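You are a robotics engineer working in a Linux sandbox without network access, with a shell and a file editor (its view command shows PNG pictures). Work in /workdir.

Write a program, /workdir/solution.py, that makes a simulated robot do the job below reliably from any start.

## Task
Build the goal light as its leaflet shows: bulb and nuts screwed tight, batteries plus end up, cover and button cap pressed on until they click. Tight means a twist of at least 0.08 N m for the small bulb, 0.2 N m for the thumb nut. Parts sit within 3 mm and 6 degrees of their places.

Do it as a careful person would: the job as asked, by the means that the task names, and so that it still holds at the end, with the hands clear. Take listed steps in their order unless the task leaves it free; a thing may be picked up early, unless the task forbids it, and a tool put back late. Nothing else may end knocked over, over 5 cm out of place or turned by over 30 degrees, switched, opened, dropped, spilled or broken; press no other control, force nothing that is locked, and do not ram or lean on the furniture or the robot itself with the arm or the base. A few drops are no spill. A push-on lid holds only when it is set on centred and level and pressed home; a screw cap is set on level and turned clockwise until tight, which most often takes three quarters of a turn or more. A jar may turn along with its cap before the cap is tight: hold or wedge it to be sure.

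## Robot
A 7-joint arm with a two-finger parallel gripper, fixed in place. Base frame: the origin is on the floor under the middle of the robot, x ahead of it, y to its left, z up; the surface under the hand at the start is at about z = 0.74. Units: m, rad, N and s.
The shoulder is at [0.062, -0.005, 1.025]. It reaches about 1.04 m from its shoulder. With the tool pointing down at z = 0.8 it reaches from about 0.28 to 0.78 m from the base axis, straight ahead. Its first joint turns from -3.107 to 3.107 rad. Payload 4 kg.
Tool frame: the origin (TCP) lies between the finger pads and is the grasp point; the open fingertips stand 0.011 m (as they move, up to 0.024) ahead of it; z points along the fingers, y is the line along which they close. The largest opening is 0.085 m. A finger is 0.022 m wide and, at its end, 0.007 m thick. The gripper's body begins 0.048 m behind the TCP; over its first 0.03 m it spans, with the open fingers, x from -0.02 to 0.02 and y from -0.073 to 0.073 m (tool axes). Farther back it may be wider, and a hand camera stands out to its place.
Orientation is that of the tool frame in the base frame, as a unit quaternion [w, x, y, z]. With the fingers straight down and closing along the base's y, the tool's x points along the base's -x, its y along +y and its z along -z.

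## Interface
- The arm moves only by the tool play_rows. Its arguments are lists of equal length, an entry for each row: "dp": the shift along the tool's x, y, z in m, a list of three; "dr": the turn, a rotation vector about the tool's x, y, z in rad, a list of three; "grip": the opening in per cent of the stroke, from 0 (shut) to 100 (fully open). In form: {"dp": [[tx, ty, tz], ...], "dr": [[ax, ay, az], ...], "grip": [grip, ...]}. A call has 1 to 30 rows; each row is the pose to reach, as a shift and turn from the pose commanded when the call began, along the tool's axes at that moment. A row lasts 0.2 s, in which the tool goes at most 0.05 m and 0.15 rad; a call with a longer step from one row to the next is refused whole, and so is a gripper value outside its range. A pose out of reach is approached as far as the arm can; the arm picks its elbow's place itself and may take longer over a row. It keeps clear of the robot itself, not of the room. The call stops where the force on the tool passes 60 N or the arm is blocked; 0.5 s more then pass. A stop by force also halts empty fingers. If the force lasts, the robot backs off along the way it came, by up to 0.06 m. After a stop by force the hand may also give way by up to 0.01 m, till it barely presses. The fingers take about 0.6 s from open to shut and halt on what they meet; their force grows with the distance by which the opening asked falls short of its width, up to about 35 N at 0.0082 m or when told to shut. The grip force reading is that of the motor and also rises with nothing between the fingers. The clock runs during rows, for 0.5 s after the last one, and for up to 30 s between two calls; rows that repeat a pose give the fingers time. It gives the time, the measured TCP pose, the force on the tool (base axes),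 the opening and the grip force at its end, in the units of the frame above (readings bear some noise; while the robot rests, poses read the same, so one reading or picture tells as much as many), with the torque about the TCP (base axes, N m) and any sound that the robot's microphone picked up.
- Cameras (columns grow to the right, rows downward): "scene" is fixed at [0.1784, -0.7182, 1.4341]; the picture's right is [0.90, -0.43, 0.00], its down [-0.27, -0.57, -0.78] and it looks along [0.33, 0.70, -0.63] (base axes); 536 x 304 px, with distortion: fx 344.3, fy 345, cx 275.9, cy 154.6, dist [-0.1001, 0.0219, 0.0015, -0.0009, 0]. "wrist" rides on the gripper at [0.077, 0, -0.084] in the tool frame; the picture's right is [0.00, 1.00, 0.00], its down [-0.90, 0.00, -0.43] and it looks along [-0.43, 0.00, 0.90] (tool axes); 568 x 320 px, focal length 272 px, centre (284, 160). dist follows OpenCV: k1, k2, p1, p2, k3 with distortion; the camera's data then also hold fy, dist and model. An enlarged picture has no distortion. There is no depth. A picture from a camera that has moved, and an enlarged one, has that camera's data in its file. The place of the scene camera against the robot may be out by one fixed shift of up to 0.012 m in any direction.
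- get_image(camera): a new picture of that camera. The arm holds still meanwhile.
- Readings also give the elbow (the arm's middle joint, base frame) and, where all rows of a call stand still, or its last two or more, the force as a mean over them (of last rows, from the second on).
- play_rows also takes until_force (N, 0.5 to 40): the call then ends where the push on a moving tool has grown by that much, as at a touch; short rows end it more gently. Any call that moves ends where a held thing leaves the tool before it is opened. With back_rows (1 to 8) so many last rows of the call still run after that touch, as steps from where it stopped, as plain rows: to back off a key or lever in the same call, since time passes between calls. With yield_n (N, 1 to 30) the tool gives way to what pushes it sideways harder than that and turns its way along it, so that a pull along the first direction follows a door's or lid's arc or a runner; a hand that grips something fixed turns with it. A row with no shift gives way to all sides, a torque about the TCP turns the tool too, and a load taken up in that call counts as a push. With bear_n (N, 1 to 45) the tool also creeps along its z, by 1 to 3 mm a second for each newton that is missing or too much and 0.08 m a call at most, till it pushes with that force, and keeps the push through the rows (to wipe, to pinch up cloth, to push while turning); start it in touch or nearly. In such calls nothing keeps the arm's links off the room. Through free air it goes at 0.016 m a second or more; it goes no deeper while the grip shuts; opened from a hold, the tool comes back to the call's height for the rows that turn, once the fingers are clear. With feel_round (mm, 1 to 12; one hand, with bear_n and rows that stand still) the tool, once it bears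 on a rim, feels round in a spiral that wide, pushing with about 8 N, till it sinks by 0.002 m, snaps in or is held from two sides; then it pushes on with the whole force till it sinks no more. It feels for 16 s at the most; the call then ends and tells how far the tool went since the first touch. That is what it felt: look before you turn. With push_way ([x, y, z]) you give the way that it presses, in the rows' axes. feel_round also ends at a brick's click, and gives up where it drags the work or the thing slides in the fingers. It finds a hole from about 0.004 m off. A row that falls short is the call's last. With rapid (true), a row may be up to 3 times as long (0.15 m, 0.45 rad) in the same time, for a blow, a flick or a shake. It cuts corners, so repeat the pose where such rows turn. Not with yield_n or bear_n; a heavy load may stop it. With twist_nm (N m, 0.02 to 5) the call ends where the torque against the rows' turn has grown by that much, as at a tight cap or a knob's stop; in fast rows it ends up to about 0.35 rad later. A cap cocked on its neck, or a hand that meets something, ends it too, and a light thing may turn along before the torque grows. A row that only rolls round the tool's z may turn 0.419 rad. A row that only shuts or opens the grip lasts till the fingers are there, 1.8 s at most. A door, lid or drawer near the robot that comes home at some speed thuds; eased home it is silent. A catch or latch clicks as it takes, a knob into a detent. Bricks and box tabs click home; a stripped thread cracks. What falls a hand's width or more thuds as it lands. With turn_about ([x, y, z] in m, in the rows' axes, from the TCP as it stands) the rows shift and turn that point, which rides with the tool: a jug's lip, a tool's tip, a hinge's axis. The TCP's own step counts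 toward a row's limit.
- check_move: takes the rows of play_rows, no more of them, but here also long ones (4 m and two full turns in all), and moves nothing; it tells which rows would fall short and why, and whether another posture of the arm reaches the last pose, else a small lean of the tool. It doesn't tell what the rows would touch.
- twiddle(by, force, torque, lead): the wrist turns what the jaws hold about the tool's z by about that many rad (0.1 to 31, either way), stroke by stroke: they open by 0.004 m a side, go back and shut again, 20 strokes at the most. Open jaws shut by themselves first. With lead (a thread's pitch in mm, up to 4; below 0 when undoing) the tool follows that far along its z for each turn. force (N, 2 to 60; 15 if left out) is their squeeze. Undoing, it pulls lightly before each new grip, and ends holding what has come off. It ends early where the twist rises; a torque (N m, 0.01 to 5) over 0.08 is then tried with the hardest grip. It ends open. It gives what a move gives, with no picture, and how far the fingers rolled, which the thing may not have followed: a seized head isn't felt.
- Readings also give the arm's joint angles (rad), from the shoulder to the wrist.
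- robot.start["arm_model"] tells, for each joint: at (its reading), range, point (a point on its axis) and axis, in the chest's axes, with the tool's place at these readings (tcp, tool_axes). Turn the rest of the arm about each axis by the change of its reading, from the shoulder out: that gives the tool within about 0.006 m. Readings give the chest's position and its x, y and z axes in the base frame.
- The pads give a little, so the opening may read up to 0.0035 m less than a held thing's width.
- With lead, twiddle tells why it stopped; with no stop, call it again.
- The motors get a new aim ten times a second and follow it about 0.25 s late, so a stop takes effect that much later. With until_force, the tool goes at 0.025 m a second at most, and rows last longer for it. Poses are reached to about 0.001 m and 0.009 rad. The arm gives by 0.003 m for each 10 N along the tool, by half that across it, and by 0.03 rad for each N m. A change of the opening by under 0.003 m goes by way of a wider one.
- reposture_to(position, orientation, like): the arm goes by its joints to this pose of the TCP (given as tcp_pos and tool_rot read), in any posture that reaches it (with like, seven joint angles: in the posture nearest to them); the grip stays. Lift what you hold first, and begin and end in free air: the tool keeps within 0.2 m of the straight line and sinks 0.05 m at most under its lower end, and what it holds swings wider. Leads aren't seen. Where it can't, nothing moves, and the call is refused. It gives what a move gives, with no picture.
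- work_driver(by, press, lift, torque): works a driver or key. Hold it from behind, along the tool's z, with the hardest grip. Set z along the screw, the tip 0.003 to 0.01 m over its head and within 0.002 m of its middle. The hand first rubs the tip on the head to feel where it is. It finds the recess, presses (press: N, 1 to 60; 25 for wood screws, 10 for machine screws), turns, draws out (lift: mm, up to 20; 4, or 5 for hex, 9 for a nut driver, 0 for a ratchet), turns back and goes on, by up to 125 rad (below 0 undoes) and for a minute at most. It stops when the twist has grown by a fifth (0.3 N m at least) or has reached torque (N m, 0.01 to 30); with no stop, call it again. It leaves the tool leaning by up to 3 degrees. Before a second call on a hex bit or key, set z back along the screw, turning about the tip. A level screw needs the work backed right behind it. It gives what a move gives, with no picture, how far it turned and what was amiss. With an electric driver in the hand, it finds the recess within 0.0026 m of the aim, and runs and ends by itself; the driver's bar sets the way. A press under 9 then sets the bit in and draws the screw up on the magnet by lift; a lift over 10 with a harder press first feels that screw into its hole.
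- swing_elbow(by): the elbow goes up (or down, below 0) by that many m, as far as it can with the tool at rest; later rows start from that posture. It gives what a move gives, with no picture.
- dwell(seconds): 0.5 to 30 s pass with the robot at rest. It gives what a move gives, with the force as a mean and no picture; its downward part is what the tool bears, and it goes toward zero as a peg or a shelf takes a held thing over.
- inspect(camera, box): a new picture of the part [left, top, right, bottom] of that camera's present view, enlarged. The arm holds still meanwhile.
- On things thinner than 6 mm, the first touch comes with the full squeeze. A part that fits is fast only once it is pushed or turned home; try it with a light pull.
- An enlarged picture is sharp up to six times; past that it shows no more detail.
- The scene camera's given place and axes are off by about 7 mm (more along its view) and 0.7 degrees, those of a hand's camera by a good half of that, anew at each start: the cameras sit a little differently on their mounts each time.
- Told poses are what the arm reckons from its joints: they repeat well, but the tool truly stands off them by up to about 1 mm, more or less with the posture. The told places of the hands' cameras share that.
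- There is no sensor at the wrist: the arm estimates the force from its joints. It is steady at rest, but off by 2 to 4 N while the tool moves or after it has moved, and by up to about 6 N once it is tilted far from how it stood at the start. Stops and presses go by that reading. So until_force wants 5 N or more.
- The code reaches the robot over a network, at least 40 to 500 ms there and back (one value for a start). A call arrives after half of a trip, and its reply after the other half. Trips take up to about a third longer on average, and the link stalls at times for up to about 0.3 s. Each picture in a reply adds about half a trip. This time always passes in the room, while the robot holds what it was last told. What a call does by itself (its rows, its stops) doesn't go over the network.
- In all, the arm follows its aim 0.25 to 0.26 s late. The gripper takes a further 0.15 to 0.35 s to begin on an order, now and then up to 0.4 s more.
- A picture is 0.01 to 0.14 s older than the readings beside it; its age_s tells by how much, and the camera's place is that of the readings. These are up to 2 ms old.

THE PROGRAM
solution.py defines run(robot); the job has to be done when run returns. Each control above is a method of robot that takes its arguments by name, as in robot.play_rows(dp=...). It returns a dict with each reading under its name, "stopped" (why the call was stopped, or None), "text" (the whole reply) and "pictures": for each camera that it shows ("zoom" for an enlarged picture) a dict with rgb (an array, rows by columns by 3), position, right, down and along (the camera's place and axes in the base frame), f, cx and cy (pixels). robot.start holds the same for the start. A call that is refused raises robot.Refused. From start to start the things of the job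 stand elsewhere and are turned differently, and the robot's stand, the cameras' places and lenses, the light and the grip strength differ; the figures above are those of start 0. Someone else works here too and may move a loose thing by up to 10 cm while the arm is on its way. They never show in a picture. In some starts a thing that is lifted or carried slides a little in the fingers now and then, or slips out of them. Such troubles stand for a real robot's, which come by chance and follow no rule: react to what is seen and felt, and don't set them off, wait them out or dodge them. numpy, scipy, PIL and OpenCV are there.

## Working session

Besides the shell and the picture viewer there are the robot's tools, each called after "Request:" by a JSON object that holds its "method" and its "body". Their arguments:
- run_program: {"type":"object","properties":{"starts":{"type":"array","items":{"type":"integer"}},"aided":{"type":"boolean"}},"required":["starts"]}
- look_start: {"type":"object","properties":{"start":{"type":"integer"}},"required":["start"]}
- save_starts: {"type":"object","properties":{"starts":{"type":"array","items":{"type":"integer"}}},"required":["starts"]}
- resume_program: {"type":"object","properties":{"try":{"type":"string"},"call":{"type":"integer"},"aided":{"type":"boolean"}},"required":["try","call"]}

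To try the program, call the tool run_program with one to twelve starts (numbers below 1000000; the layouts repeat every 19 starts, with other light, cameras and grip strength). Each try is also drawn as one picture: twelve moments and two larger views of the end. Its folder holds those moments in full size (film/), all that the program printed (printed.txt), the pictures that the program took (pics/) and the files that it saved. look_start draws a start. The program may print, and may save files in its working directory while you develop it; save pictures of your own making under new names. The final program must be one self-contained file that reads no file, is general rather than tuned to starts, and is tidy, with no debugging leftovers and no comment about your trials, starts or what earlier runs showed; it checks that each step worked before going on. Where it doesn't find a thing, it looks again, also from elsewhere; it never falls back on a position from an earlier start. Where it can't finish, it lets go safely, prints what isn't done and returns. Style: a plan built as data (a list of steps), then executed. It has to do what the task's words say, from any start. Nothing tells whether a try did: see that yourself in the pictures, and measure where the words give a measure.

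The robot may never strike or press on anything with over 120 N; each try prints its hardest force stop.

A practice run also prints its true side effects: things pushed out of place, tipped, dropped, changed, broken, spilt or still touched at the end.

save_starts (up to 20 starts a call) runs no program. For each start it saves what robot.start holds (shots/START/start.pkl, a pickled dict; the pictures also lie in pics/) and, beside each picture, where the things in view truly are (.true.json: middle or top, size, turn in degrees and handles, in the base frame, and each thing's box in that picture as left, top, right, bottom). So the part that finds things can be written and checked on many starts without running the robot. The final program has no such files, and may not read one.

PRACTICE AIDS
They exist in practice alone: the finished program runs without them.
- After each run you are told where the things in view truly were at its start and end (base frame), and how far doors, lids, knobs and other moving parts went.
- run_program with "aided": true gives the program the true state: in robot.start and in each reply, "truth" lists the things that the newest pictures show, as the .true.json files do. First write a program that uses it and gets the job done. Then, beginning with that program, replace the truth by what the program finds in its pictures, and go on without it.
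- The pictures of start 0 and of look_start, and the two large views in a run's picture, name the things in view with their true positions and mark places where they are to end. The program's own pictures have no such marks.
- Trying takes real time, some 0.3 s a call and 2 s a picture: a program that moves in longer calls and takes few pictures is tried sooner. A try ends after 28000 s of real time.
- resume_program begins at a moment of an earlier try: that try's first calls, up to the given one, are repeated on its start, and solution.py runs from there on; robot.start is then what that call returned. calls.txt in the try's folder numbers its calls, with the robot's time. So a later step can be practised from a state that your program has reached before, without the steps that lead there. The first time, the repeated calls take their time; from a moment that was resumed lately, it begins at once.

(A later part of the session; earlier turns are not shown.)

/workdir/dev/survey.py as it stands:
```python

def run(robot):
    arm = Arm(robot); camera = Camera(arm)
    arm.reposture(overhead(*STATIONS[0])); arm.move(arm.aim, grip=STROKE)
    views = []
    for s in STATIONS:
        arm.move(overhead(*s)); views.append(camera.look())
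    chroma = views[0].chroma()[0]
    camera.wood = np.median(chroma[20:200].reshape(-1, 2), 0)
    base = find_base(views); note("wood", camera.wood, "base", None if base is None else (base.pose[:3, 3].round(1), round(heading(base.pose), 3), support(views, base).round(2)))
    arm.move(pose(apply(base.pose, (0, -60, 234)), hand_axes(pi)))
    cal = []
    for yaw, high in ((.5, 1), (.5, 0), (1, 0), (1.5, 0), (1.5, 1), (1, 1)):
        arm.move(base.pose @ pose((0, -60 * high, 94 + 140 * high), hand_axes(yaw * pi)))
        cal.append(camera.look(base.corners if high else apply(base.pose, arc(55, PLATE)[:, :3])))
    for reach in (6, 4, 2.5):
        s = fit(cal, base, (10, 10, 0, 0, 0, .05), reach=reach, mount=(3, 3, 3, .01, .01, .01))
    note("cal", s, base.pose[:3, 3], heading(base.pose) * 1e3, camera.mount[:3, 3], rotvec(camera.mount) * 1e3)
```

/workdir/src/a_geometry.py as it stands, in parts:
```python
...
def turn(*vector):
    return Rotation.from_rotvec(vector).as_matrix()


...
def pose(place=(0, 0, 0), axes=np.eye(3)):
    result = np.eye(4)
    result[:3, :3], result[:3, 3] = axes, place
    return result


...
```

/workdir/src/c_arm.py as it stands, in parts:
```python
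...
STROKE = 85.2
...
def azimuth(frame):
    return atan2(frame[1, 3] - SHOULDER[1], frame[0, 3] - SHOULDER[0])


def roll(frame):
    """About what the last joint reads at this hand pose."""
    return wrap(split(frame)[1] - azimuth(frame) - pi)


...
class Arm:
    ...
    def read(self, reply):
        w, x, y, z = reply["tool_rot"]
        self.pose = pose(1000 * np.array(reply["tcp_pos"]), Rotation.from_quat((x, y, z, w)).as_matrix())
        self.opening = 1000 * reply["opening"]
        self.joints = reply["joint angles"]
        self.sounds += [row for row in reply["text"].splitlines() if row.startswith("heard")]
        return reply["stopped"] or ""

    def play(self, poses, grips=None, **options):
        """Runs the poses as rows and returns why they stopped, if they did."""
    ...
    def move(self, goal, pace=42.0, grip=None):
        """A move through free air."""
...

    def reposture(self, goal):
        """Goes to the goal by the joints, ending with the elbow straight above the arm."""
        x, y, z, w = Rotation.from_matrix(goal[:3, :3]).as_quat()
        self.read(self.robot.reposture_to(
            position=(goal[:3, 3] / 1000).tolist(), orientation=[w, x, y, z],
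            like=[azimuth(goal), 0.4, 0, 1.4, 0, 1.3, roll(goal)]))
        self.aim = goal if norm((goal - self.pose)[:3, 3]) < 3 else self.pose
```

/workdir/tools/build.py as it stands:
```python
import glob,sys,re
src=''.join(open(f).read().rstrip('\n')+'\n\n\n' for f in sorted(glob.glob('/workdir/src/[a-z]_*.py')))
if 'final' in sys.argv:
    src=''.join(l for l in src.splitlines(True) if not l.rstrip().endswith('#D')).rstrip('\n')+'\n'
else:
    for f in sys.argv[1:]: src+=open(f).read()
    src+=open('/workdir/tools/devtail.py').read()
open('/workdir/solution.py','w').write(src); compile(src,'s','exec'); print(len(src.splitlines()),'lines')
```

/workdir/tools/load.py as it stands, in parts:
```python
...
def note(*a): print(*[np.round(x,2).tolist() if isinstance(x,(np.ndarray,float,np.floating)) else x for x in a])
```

Request:
{"method": "run_program", "body": {"starts": [19,20,21,22,23,24,25,26,27,28], "aided": true}}

```text
start 19: the program ran to its end; ended at 46 s after 27 calls; force stops 0; side effects: none; picture: runs/016_start19/film.png
truly, at the start (base frame, m): lamp reflector middle [0.457, 0.15, 0.768], turned 130.0 degrees; red lens middle [0.65, 0.234, 0.786], turned 146.0 degrees; wire guard middle [0.408, 0.259, 0.798], turned -2.0 degrees; blue battery middle [0.394, -0.018, 0.765], turned -57.0 degrees; blue battery middle [0.419, -0.07, 0.765], turned 151.0 degrees; small bulb middle [0.696, 0.01, 0.764], turned -66.0 degrees; thumb nut middle [0.546, -0.294, 0.747], turned 96.0 degrees; thumb nut middle [0.458, 0.014, 0.747], turned -93.0 degrees; battery cover middle [0.634, -0.392, 0.758], turned 118.0 degrees; yellow button cap middle [0.418, -0.319, 0.749], turned 132.0 degrees; goal light base middle [0.57, -0.013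, 0.769], turned -90.0 degrees; bulb rest middle [0.535, 0.185, 0.749], turned -90.0 degrees
truly, at the end (base frame, m): lamp reflector middle [0.457, 0.15, 0.768], turned 130.0 degrees; red lens middle [0.65, 0.234, 0.786], turned 146.0 degrees; wire guard middle [0.408, 0.259, 0.798], turned -2.0 degrees; blue battery middle [0.394, -0.018, 0.765], turned -57.0 degrees; blue battery middle [0.419, -0.07, 0.765], turned 151.0 degrees; small bulb middle [0.696, 0.01, 0.764], turned -66.0 degrees; thumb nut middle [0.546, -0.294, 0.747], turned 96.0 degrees; thumb nut middle [0.458, 0.014, 0.747], turned -93.0 degrees; battery cover middle [0.634, -0.392, 0.758], turned 118.0 degrees; yellow button cap middle [0.418, -0.319, 0.749], turned 132.0 degrees; goal light base middle [0.57, -0.013, 0.769], turned -90.0 degrees; bulb rest middle [0.535, 0.185, 0.749], turned -90.0 degrees; goal light leaflet middle [0.875, -0.046, 0.873], turned -85.0 degrees
truly, parts that move: neck spring turns from 0 (shut) to 10 (open) degrees: 0 at the start, 0 to 0 on the way, 0 at the end
[14 25s] wood [0.23000000417232513, 0.2800000011920929] base (array([573.9,  33. , 740. ]), 0.0, array([0.8]))
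[27 46s] cal 0.85 [571.94, 35.52, 740.0] -3.25 [-1.38, 3.55, 0.9] [3.2, -3.07, 0.37]
cpu 2 sim 46 calls 28

start 20: the program ran to its end; ended at 46 s after 27 calls; force stops 0; side effects: none; picture: runs/016_start20/film.png
truly, at the start (base frame, m): lamp reflector middle [0.626, 0.309, 0.768], turned -49.0 degrees; red lens middle [0.384, 0.409, 0.786], turned 41.0 degrees; wire guard middle [0.611, 0.523, 0.798], turned -11.0 degrees; blue battery middle [0.475, 0.057, 0.765], turned 100.0 degrees; blue battery middle [0.412, 0.029, 0.765], turned -38.0 degrees; small bulb middle [0.718, 0.317, 0.764], turned 178.0 degrees; thumb nut middle [0.48, -0.08, 0.747], turned 173.0 degrees; thumb nut middle [0.672, 0.111, 0.747], turned 137.0 degrees; battery cover middle [0.604, -0.297, 0.758], turned 125.0 degrees; yellow button cap middle [0.633, -0.156, 0.749], turned 48.0 degrees; goal light base middle [0.57, 0.087, 0.769], turned -90.0 degrees; bulb rest middle [0.535, 0.285, 0.749], turned -90.0 degrees; goal light leaflet middle [0.862, 0.087, 0.873], turned -89.0 degrees
truly, at the end (base frame, m): lamp reflector middle [0.626, 0.309, 0.768], turned -49.0 degrees; red lens middle [0.384, 0.409, 0.786], turned 41.0 degrees; wire guard middle [0.611, 0.523, 0.798], turned -11.0 degrees; blue battery middle [0.475, 0.057, 0.765], turned 100.0 degrees; blue battery middle [0.412, 0.029, 0.765], turned -38.0 degrees; thumb nut middle [0.48, -0.08, 0.747], turned 173.0 degrees; thumb nut middle [0.672, 0.111, 0.747], turned 137.0 degrees; battery cover middle [0.604, -0.297, 0.758], turned 125.0 degrees; yellow button cap middle [0.633, -0.156, 0.749], turned 48.0 degrees; goal light base middle [0.57, 0.087, 0.769], turned -90.0 degrees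; bulb rest middle [0.535, 0.285, 0.749], turned -90.0 degrees; goal light leaflet middle [0.862, 0.087, 0.873], turned -89.0 degrees
truly, parts that move: neck spring turns from 0 (shut) to 10 (open) degrees: 0 at the start, 0 to 0 on the way, 0 at the end
[14 24s] wood [0.23000000417232513, 0.33000001311302185] base (array([573.6, 137.3, 740. ]), 0.003, array([0.77]))
[27 46s] cal 0.84 [571.94, 134.86, 740.0] 1.46 [0.27, 0.85, -1.89] [-1.8, 6.95, -1.02]
cpu 2 sim 46 calls 28

start 21: the program ran to its end; ended at 46 s after 27 calls; force stops 0; side effects: none; picture: runs/016_start21/film.png
truly, at the start (base frame, m): lamp reflector middle [0.745, 0.486, 0.768], turned 60.0 degrees; red lens middle [0.4, 0.178, 0.786], turned 142.0 degrees; wire guard middle [0.486, 0.464, 0.798], turned -113.0 degrees; blue battery middle [0.633, -0.161, 0.765], turned 98.0 degrees; blue battery middle [0.753, 0.087, 0.765], turned 121.0 degrees; small bulb middle [0.756, 0.36, 0.764], turned 163.0 degrees; thumb nut middle [0.401, -0.095, 0.747], turned -29.0 degrees; thumb nut middle [0.474, 0.013, 0.747], turned -18.0 degrees; battery cover middle [0.648, -0.24, 0.758], turned 94.0 degrees; yellow button cap middle [0.743, -0.102, 0.749], turned 94.0 degrees; bulb rest middle [0.585, 0.285, 0.749], turned -90.0 degrees; goal light base middle [0.62, 0.087, 0.769], turned -90.0 degrees
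truly, at the end (base frame, m): lamp reflector middle [0.745, 0.486, 0.768], turned 60.0 degrees; red lens middle [0.4, 0.178, 0.786], turned 142.0 degrees; wire guard middle [0.486, 0.464, 0.798], turned -113.0 degrees; blue battery middle [0.633, -0.161, 0.765], turned 98.0 degrees; blue battery middle [0.753, 0.087, 0.765], turned 121.0 degrees; small bulb middle [0.756, 0.36, 0.764], turned 163.0 degrees; thumb nut middle [0.401, -0.095, 0.747], turned -29.0 degrees; thumb nut middle [0.474, 0.013, 0.747], turned -18.0 degrees; battery cover middle [0.648, -0.24, 0.758], turned 94.0 degrees; yellow button cap middle [0.743, -0.102, 0.749], turned 94.0 degrees; goal light base middle [0.62, 0.087, 0.769], turned -90.0 degrees; bulb rest middle [0.585, 0.285, 0.749], turned -90.0 degrees; goal light leaflet middle [0.904, 0.118, 0.873], turned -95.0 degrees
truly, parts that move: neck spring turns from 0 (shut) to 10 (open) degrees: 0 at the start, 0 to 0 on the way, 0 at the end
[14 23s] wood [0.25, 0.28999999165534973] base (array([617.3, 133.7, 740. ]), -0.022, array([0.63]))
[27 45s] cal 0.85 [618.26, 136.43, 740.0] 0.22 [-3.65, 1.67, -5.82] [5.81, 1.35, 4.26]
cpu 2 sim 45 calls 28

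start 22: the program ran to its end; ended at 51 s after 27 calls; force stops 0; side effects: none; picture: runs/016_start22/film.png
truly, at the start (base frame, m): lamp reflector middle [0.774, 0.383, 0.768], turned 7.0 degrees; red lens middle [0.39, 0.203, 0.786], turned -73.0 degrees; wire guard middle [0.593, 0.49, 0.798], turned 80.0 degrees; blue battery middle [0.473, -0.176, 0.765], turned -103.0 degrees; blue battery middle [0.478, -0.053, 0.765], turned 92.0 degrees; small bulb middle [0.684, 0.194, 0.764], turned 2.0 degrees; thumb nut middle [0.626, -0.132, 0.747], turned 7.0 degrees; thumb nut middle [0.536, -0.038, 0.747], turned -155.0 degrees; battery cover middle [0.63, -0.297, 0.758], turned -38.0 degrees; yellow button cap middle [0.375, -0.192, 0.749], turned 148.0 degrees; bulb rest middle [0.535, 0.335, 0.749], turned -90.0 degrees; goal light base middle [0.57, 0.137, 0.769], turned -90.0 degrees
truly, at the end (base frame, m): lamp reflector middle [0.774, 0.383, 0.768], turned 7.0 degrees; red lens middle [0.39, 0.203, 0.786], turned -73.0 degrees; wire guard middle [0.593, 0.49, 0.798], turned 80.0 degrees; blue battery middle [0.473, -0.176, 0.765], turned -103.0 degrees; blue battery middle [0.478, -0.053, 0.765], turned 92.0 degrees; small bulb middle [0.684, 0.194, 0.764], turned 2.0 degrees; thumb nut middle [0.626, -0.132, 0.747], turned 7.0 degrees; thumb nut middle [0.536, -0.038, 0.747], turned -155.0 degrees; battery cover middle [0.63, -0.297, 0.758], turned -38.0 degrees; yellow button cap middle [0.375, -0.192, 0.749], turned 148.0 degrees; goal light base middle [0.57, 0.137, 0.769], turned -90.0 degrees; bulb rest middle [0.535, 0.335, 0.749], turned -90.0 degrees; goal light leaflet middle [0.87, 0.104, 0.873], turned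 -82.0 degrees
truly, parts that move: neck spring turns from 0 (shut) to 10 (open) degrees: 0 at the start, 0 to 0 on the way, 0 at the end
[14 25s] wood [0.27000001072883606, 0.30000001192092896] base (array([564.1, 188.7, 740. ]), -0.003, array([0.66]))
[27 50s] cal 0.85 [569.58, 186.24, 740.0] 1.87 [3.42, -3.9, -0.18] [3.65, 0.78, -6.21]
cpu 2 sim 50 calls 28

start 23: the program ran to its end; ended at 51 s after 27 calls; force stops 0; side effects: none; picture: runs/016_start23/film.png
truly, at the start (base frame, m): lamp reflector middle [0.416, 0.077, 0.768], turned 73.0 degrees; red lens middle [0.672, 0.313, 0.786], turned -31.0 degrees; wire guard middle [0.49, 0.324, 0.798], turned 147.0 degrees; blue battery middle [0.663, -0.195, 0.765], turned -152.0 degrees; blue battery middle [0.697, -0.144, 0.765], turned -164.0 degrees; small bulb middle [0.382, -0.085, 0.764], turned -159.0 degrees; thumb nut middle [0.539, -0.192, 0.747], turned -152.0 degrees; thumb nut middle [0.748, -0.289, 0.747], turned 173.0 degrees; battery cover middle [0.602, -0.328, 0.758], turned 146.0 degrees; yellow button cap middle [0.452, -0.253, 0.749], turned -15.0 degrees; bulb rest middle [0.535, 0.185, 0.749], turned -90.0 degrees
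truly, at the end (base frame, m): lamp reflector middle [0.416, 0.077, 0.768], turned 73.0 degrees; red lens middle [0.672, 0.313, 0.786], turned -31.0 degrees; wire guard middle [0.49, 0.324, 0.798], turned 147.0 degrees; blue battery middle [0.663, -0.195, 0.765], turned -152.0 degrees; blue battery middle [0.697, -0.144, 0.765], turned -164.0 degrees; small bulb middle [0.382, -0.085, 0.764], turned -159.0 degrees; thumb nut middle [0.539, -0.192, 0.747], turned -152.0 degrees; thumb nut middle [0.748, -0.289, 0.747], turned 173.0 degrees; battery cover middle [0.602, -0.328, 0.758], turned 146.0 degrees; yellow button cap middle [0.452, -0.253, 0.749], turned -15.0 degrees; goal light base middle [0.57, -0.013, 0.769], turned -90.0 degrees; bulb rest middle [0.535, 0.185, 0.749], turned -90.0 degrees; goal light leaflet middle [0.859, 0.029, 0.873], turned -87.0 degrees
truly, parts that move: neck spring turns from 0 (shut) to 10 (open) degrees: 0 at the start, 0 to 0 on the way, 0 at the end
[14 26s] wood [0.23000000417232513, 0.28999999165534973] base (array([573. ,  38.9, 740. ]), 0.005, array([0.82]))
[27 50s] cal 0.85 [570.69, 37.36, 740.0] 2.19 [-1.28, 0.27, -0.02] [-4.5, 6.93, 1.76]
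cpu 2 sim 50 calls 28

start 24: the program ran to its end; ended at 44 s after 27 calls; force stops 0; side effects: none; picture: runs/016_start24/film.png
truly, at the start (base frame, m): lamp reflector middle [0.441, 0.394, 0.768], turned 180.0 degrees; red lens middle [0.864, 0.328, 0.786], turned 158.0 degrees; wire guard middle [0.617, 0.391, 0.798], turned 98.0 degrees; blue battery middle [0.672, -0.199, 0.765], turned 6.0 degrees; blue battery middle [0.779, -0.292, 0.765], turned 89.0 degrees; small bulb middle [0.493, 0.211, 0.764], turned -76.0 degrees; thumb nut middle [0.723, 0.036, 0.747], turned -13.0 degrees; thumb nut middle [0.494, -0.126, 0.747], turned 156.0 degrees; battery cover middle [0.578, -0.335, 0.758], turned 96.0 degrees; yellow button cap middle [0.612, -0.192, 0.749], turned 60.0 degrees; goal light base middle [0.62, 0.037, 0.769], turned -90.0 degrees; bulb rest middle [0.585, 0.235, 0.749], turned -90.0 degrees
truly, at the end (base frame, m): lamp reflector middle [0.441, 0.394, 0.768], turned 180.0 degrees; red lens middle [0.864, 0.328, 0.786], turned 158.0 degrees; wire guard middle [0.617, 0.391, 0.798], turned 98.0 degrees; blue battery middle [0.672, -0.199, 0.765], turned 6.0 degrees; blue battery middle [0.779, -0.292, 0.765], turned 89.0 degrees; small bulb middle [0.493, 0.211, 0.764], turned -76.0 degrees; thumb nut middle [0.723, 0.036, 0.747], turned -13.0 degrees; thumb nut middle [0.494, -0.126, 0.747], turned 156.0 degrees; battery cover middle [0.578, -0.335, 0.758], turned 96.0 degrees; yellow button cap middle [0.612, -0.192, 0.749], turned 60.0 degrees; goal light base middle [0.62, 0.037, 0.769], turned -90.0 degrees; goal light leaflet middle [0.861, 0.023, 0.873], turned -89.0 degrees; bulb rest middle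 [0.585, 0.235, 0.749], turned -90.0 degrees
truly, parts that move: neck spring turns from 0 (shut) to 10 (open) degrees: 0 at the start, 0 to 0 on the way, 0 at the end
[14 22s] wood [0.23000000417232513, 0.2800000011920929] base (array([623. ,  86.7, 740. ]), 0.008, array([0.71]))
[27 44s] cal 0.85 [618.79, 83.62, 740.0] -2.42 [0.64, 2.47, -2.06] [-7.17, 3.87, 1.4]
cpu 2 sim 44 calls 28

start 25: the program ran to its end; ended at 53 s after 27 calls; force stops 0; side effects: none; picture: runs/016_start25/film.png
truly, at the start (base frame, m): lamp reflector middle [0.662, 0.235, 0.768], turned 36.0 degrees; red lens middle [0.848, 0.307, 0.786], turned 91.0 degrees; wire guard middle [0.444, 0.227, 0.798], turned -88.0 degrees; blue battery middle [0.722, -0.094, 0.765], turned -130.0 degrees; blue battery middle [0.662, -0.236, 0.765], turned -113.0 degrees; small bulb middle [0.843, 0.14, 0.764], turned 165.0 degrees; thumb nut middle [0.589, -0.298, 0.747], turned -19.0 degrees; thumb nut middle [0.759, -0.372, 0.747], turned 146.0 degrees; battery cover middle [0.672, -0.354, 0.758], turned -71.0 degrees; yellow button cap middle [0.385, -0.273, 0.749], turned 55.0 degrees; neck spring middle [0.6, -0.535, 0.855], turned to 0.0 degrees (shut 0.0, open 10.0)
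truly, at the end (base frame, m): lamp reflector middle [0.662, 0.235, 0.768], turned 36.0 degrees; red lens middle [0.848, 0.307, 0.786], turned 91.0 degrees; wire guard middle [0.444, 0.227, 0.798], turned -88.0 degrees; blue battery middle [0.722, -0.094, 0.765], turned -130.0 degrees; blue battery middle [0.662, -0.236, 0.765], turned -113.0 degrees; thumb nut middle [0.589, -0.298, 0.747], turned -19.0 degrees; thumb nut middle [0.759, -0.372, 0.747], turned 146.0 degrees; battery cover middle [0.672, -0.354, 0.758], turned -71.0 degrees; yellow button cap middle [0.385, -0.273, 0.749], turned 55.0 degrees; goal light base middle [0.62, -0.013, 0.769], turned -90.0 degrees; goal light leaflet middle [0.875, -0.122, 0.873], turned -87.0 degrees; bulb rest middle [0.585, 0.185, 0.749], turned -90.0 degrees
truly, parts that move: neck spring turns from 0 (shut) to 10 (open) degrees: 0 at the start, 0 to 0 on the way, 0 at the end
[14 26s] wood [0.23000000417232513, 0.28999999165534973] base (array([618.6,  35.7, 740. ]), 0.034, array([0.63]))
[27 52s] cal 0.85 [618.96, 33.7, 740.0] 1.08 [1.0, -2.42, 5.46] [-8.68, 3.88, -0.06]
cpu 2 sim 52 calls 28

start 26: the program ran to its end; ended at 41 s after 27 calls; force stops 0; side effects: none; picture: runs/016_start26/film.png
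truly, at the start (base frame, m): lamp reflector middle [0.731, 0.081, 0.768], turned 80.0 degrees; red lens middle [0.752, 0.342, 0.786], turned -27.0 degrees; wire guard middle [0.536, 0.552, 0.798], turned 91.0 degrees; blue battery middle [0.647, -0.148, 0.765], turned -2.0 degrees; blue battery middle [0.487, 0.056, 0.765], turned 94.0 degrees; small bulb middle [0.744, 0.167, 0.764], turned 163.0 degrees; thumb nut middle [0.375, -0.001, 0.747], turned 155.0 degrees; thumb nut middle [0.656, -0.234, 0.747], turned 149.0 degrees; battery cover middle [0.365, -0.142, 0.758], turned 137.0 degrees; yellow button cap middle [0.729, -0.065, 0.749], turned -97.0 degrees; goal light base middle [0.62, 0.087, 0.769], turned -90.0 degrees; bulb rest middle [0.585, 0.285, 0.749], turned -90.0 degrees
truly, at the end (base frame, m): lamp reflector middle [0.731, 0.081, 0.768], turned 80.0 degrees; red lens middle [0.752, 0.342, 0.786], turned -27.0 degrees; wire guard middle [0.536, 0.552, 0.798], turned 91.0 degrees; blue battery middle [0.647, -0.148, 0.765], turned -2.0 degrees; blue battery middle [0.487, 0.056, 0.765], turned 94.0 degrees; small bulb middle [0.744, 0.167, 0.764], turned 163.0 degrees; thumb nut middle [0.375, -0.001, 0.747], turned 155.0 degrees; thumb nut middle [0.656, -0.234, 0.747], turned 149.0 degrees; battery cover middle [0.365, -0.142, 0.758], turned 137.0 degrees; yellow button cap middle [0.729, -0.065, 0.749], turned -97.0 degrees; goal light base middle [0.62, 0.087, 0.769], turned -90.0 degrees; bulb rest middle [0.585, 0.285, 0.749], turned -90.0 degrees; goal light leaflet middle [0.917, 0.05, 0.873], turned -78.0 degrees
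truly, parts that move: neck spring turns from 0 (shut) to 10 (open) degrees: 0 at the start, 0 to 0 on the way, 0 at the end
[14 21s] wood [0.25, 0.28999999165534973] base (array([614. , 138.2, 740. ]), -0.012, array([0.66]))
[27 41s] cal 0.85 [619.4, 137.12, 740.0] -0.37 [-0.76, -1.83, -7.47] [8.61, 6.59, -2.08]
cpu 2 sim 41 calls 28

start 27: the program ran to its end; ended at 0 s after 1 calls; force stops 0; side effects: none; picture: runs/016_start27/film.png
truly, at the start (base frame, m): lamp reflector middle [0.405, 0.265, 0.768], turned -3.0 degrees; red lens middle [0.701, 0.297, 0.786], turned -105.0 degrees; wire guard middle [0.558, 0.486, 0.798], turned -105.0 degrees; blue battery middle [0.622, -0.356, 0.765], turned -138.0 degrees; blue battery middle [0.45, 0.056, 0.765], turned 126.0 degrees; small bulb middle [0.474, 0.185, 0.764], turned 113.0 degrees; thumb nut middle [0.68, 0.073, 0.747], turned -4.0 degrees; thumb nut middle [0.475, -0.035, 0.747], turned 23.0 degrees; battery cover middle [0.556, -0.163, 0.758], turned 150.0 degrees; yellow button cap middle [0.55, -0.285, 0.749], turned 71.0 degrees; bulb rest middle [0.535, 0.285, 0.749], turned -90.0 degrees; goal light base middle [0.57, 0.087, 0.769], turned -90.0 degrees
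truly, at the end (base frame, m): lamp reflector middle [0.405, 0.265, 0.768], turned -3.0 degrees; red lens middle [0.701, 0.297, 0.786], turned -105.0 degrees; wire guard middle [0.558, 0.486, 0.798], turned -105.0 degrees; blue battery middle [0.622, -0.356, 0.765], turned -138.0 degrees; blue battery middle [0.45, 0.056, 0.765], turned 126.0 degrees; small bulb middle [0.474, 0.185, 0.764], turned 113.0 degrees; thumb nut middle [0.68, 0.073, 0.747], turned -4.0 degrees; thumb nut middle [0.475, -0.035, 0.747], turned 23.0 degrees; battery cover middle [0.556, -0.163, 0.758], turned 150.0 degrees; yellow button cap middle [0.55, -0.285, 0.749], turned 71.0 degrees; bulb rest middle [0.535, 0.285, 0.749], turned -90.0 degrees; goal light base middle [0.57, 0.087, 0.769], turned -90.0 degrees
Traceback (most recent call last):
  File "solution.py", line 726, in run
    try: _run(_REC)
         ~~~~^^^^^^
  File "solution.py", line 682, in run
    arm.reposture(overhead(*STATIONS[0])); arm.move(arm.aim, grip=STROKE)
    ~~~~~~~~~~~~~^^^^^^^^^^^^^^^^^^^^^^^^
  File "solution.py", line 443, in reposture
    self.read(self.robot.reposture_to(
              ~~~~~~~~~~~~~~~~~~~~~~~^
  File "solution.py", line 713, in call
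    try: o = f(**kw)
             ~^^^^^^
Refused: it found no way there; nothing moved

cpu 0 sim 0 calls 2

start 28: the program ran to its end; ended at 44 s after 27 calls; force stops 0; side effects: none; picture: runs/016_start28/film.png
truly, at the start (base frame, m): lamp reflector middle [0.397, 0.161, 0.768], turned -159.0 degrees; red lens middle [0.786, 0.27, 0.786], turned -137.0 degrees; wire guard middle [0.54, 0.301, 0.798], turned 1.0 degrees; blue battery middle [0.4, 0.001, 0.765], turned -62.0 degrees; blue battery middle [0.618, -0.264, 0.765], turned 2.0 degrees; small bulb middle [0.671, 0.007, 0.764], turned -91.0 degrees; thumb nut middle [0.57, -0.257, 0.747], turned 58.0 degrees; thumb nut middle [0.496, -0.222, 0.747], turned 154.0 degrees; battery cover middle [0.783, -0.364, 0.758], turned 67.0 degrees; yellow button cap middle [0.444, -0.353, 0.749], turned -59.0 degrees; neck spring middle [0.55, -0.535, 0.855], turned to 0.0 degrees (shut 0.0, open 10.0); tiny puck middle [0.535, -0.46, 0.745], turned -90.0 degrees; goalie body middle [0.544, -0.535, 0.786], turned -90.0 degrees
truly, at the end (base frame, m): lamp reflector middle [0.397, 0.161, 0.768], turned -159.0 degrees; red lens middle [0.786, 0.27, 0.786], turned -137.0 degrees; wire guard middle [0.54, 0.301, 0.798], turned 1.0 degrees; blue battery middle [0.4, 0.001, 0.765], turned -62.0 degrees; blue battery middle [0.618, -0.264, 0.765], turned 2.0 degrees; small bulb middle [0.671, 0.007, 0.764], turned -91.0 degrees; thumb nut middle [0.57, -0.257, 0.747], turned 58.0 degrees; thumb nut middle [0.496, -0.222, 0.747], turned 154.0 degrees; battery cover middle [0.783, -0.364, 0.758], turned 67.0 degrees; yellow button cap middle [0.444, -0.353, 0.749], turned -59.0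 degrees; goal light base middle [0.57, -0.013, 0.769], turned -90.0 degrees; goal light leaflet middle [0.826, -0.012, 0.873], turned -94.0 degrees; bulb rest middle [0.535, 0.185, 0.749], turned -90.0 degrees
truly, parts that move: neck spring turns from 0 (shut) to 10 (open) degrees: 0 at the start, 0 to 0 on the way, 0 at the end
[14 22s] wood [0.25999999046325684, 0.3400000035762787] base (array([570.7,  32.4, 740. ]), -0.006, array([0.78]))
[27 44s] cal 0.85 [568.17, 35.79, 740.0] -3.66 [-2.05, 0.67, 0.67] [-3.69, -2.69, 2.95]
cpu 2 sim 44 calls 28
```

```bash
cd /workdir; python3 - <<'E'
s=open('src/c_arm.py').read()
old=s[s.index("    def reposture(self, goal):"):]
new='''    def reposture(self, goal):
        """Goes to the goal and, if the arm finds a way, brings the elbow straight above the arm."""
        x, y, z, w = Rotation.from_matrix(goal[:3, :3]).as_quat()
        for last_try in (False, True):
            try:
                self.read(self.robot.reposture_to(
                    position=(goal[:3, 3] / 1000).tolist(), orientation=[w, x, y, z],
                    like=[azimuth(goal), 0.4, 0, 1.4, 0, 1.3, roll(goal)]))
                self.aim = goal if norm((goal - self.pose)[:3, 3]) < 3 else self.pose
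                return
            except self.robot.Refused:
                if not last_try:
                    self.play([self.aim @ pose(axes=turn(0, 0, angle))
                               for angle in np.linspace(0, self.joints[6], 9)[1:]])
                    self.move(goal)
'''
open('src/c_arm.py','w').write(s.replace(old,new))
s=open('dev/survey.py').read()
s=s.replace("arm.move(arm.aim, grip=STROKE)","arm.move(arm.aim, grip=STROKE); note(arm.joints)")
open('dev/survey.py','w').write(s)
E
python3 tools/build.py dev/survey.py
```

```text
737 lines
```

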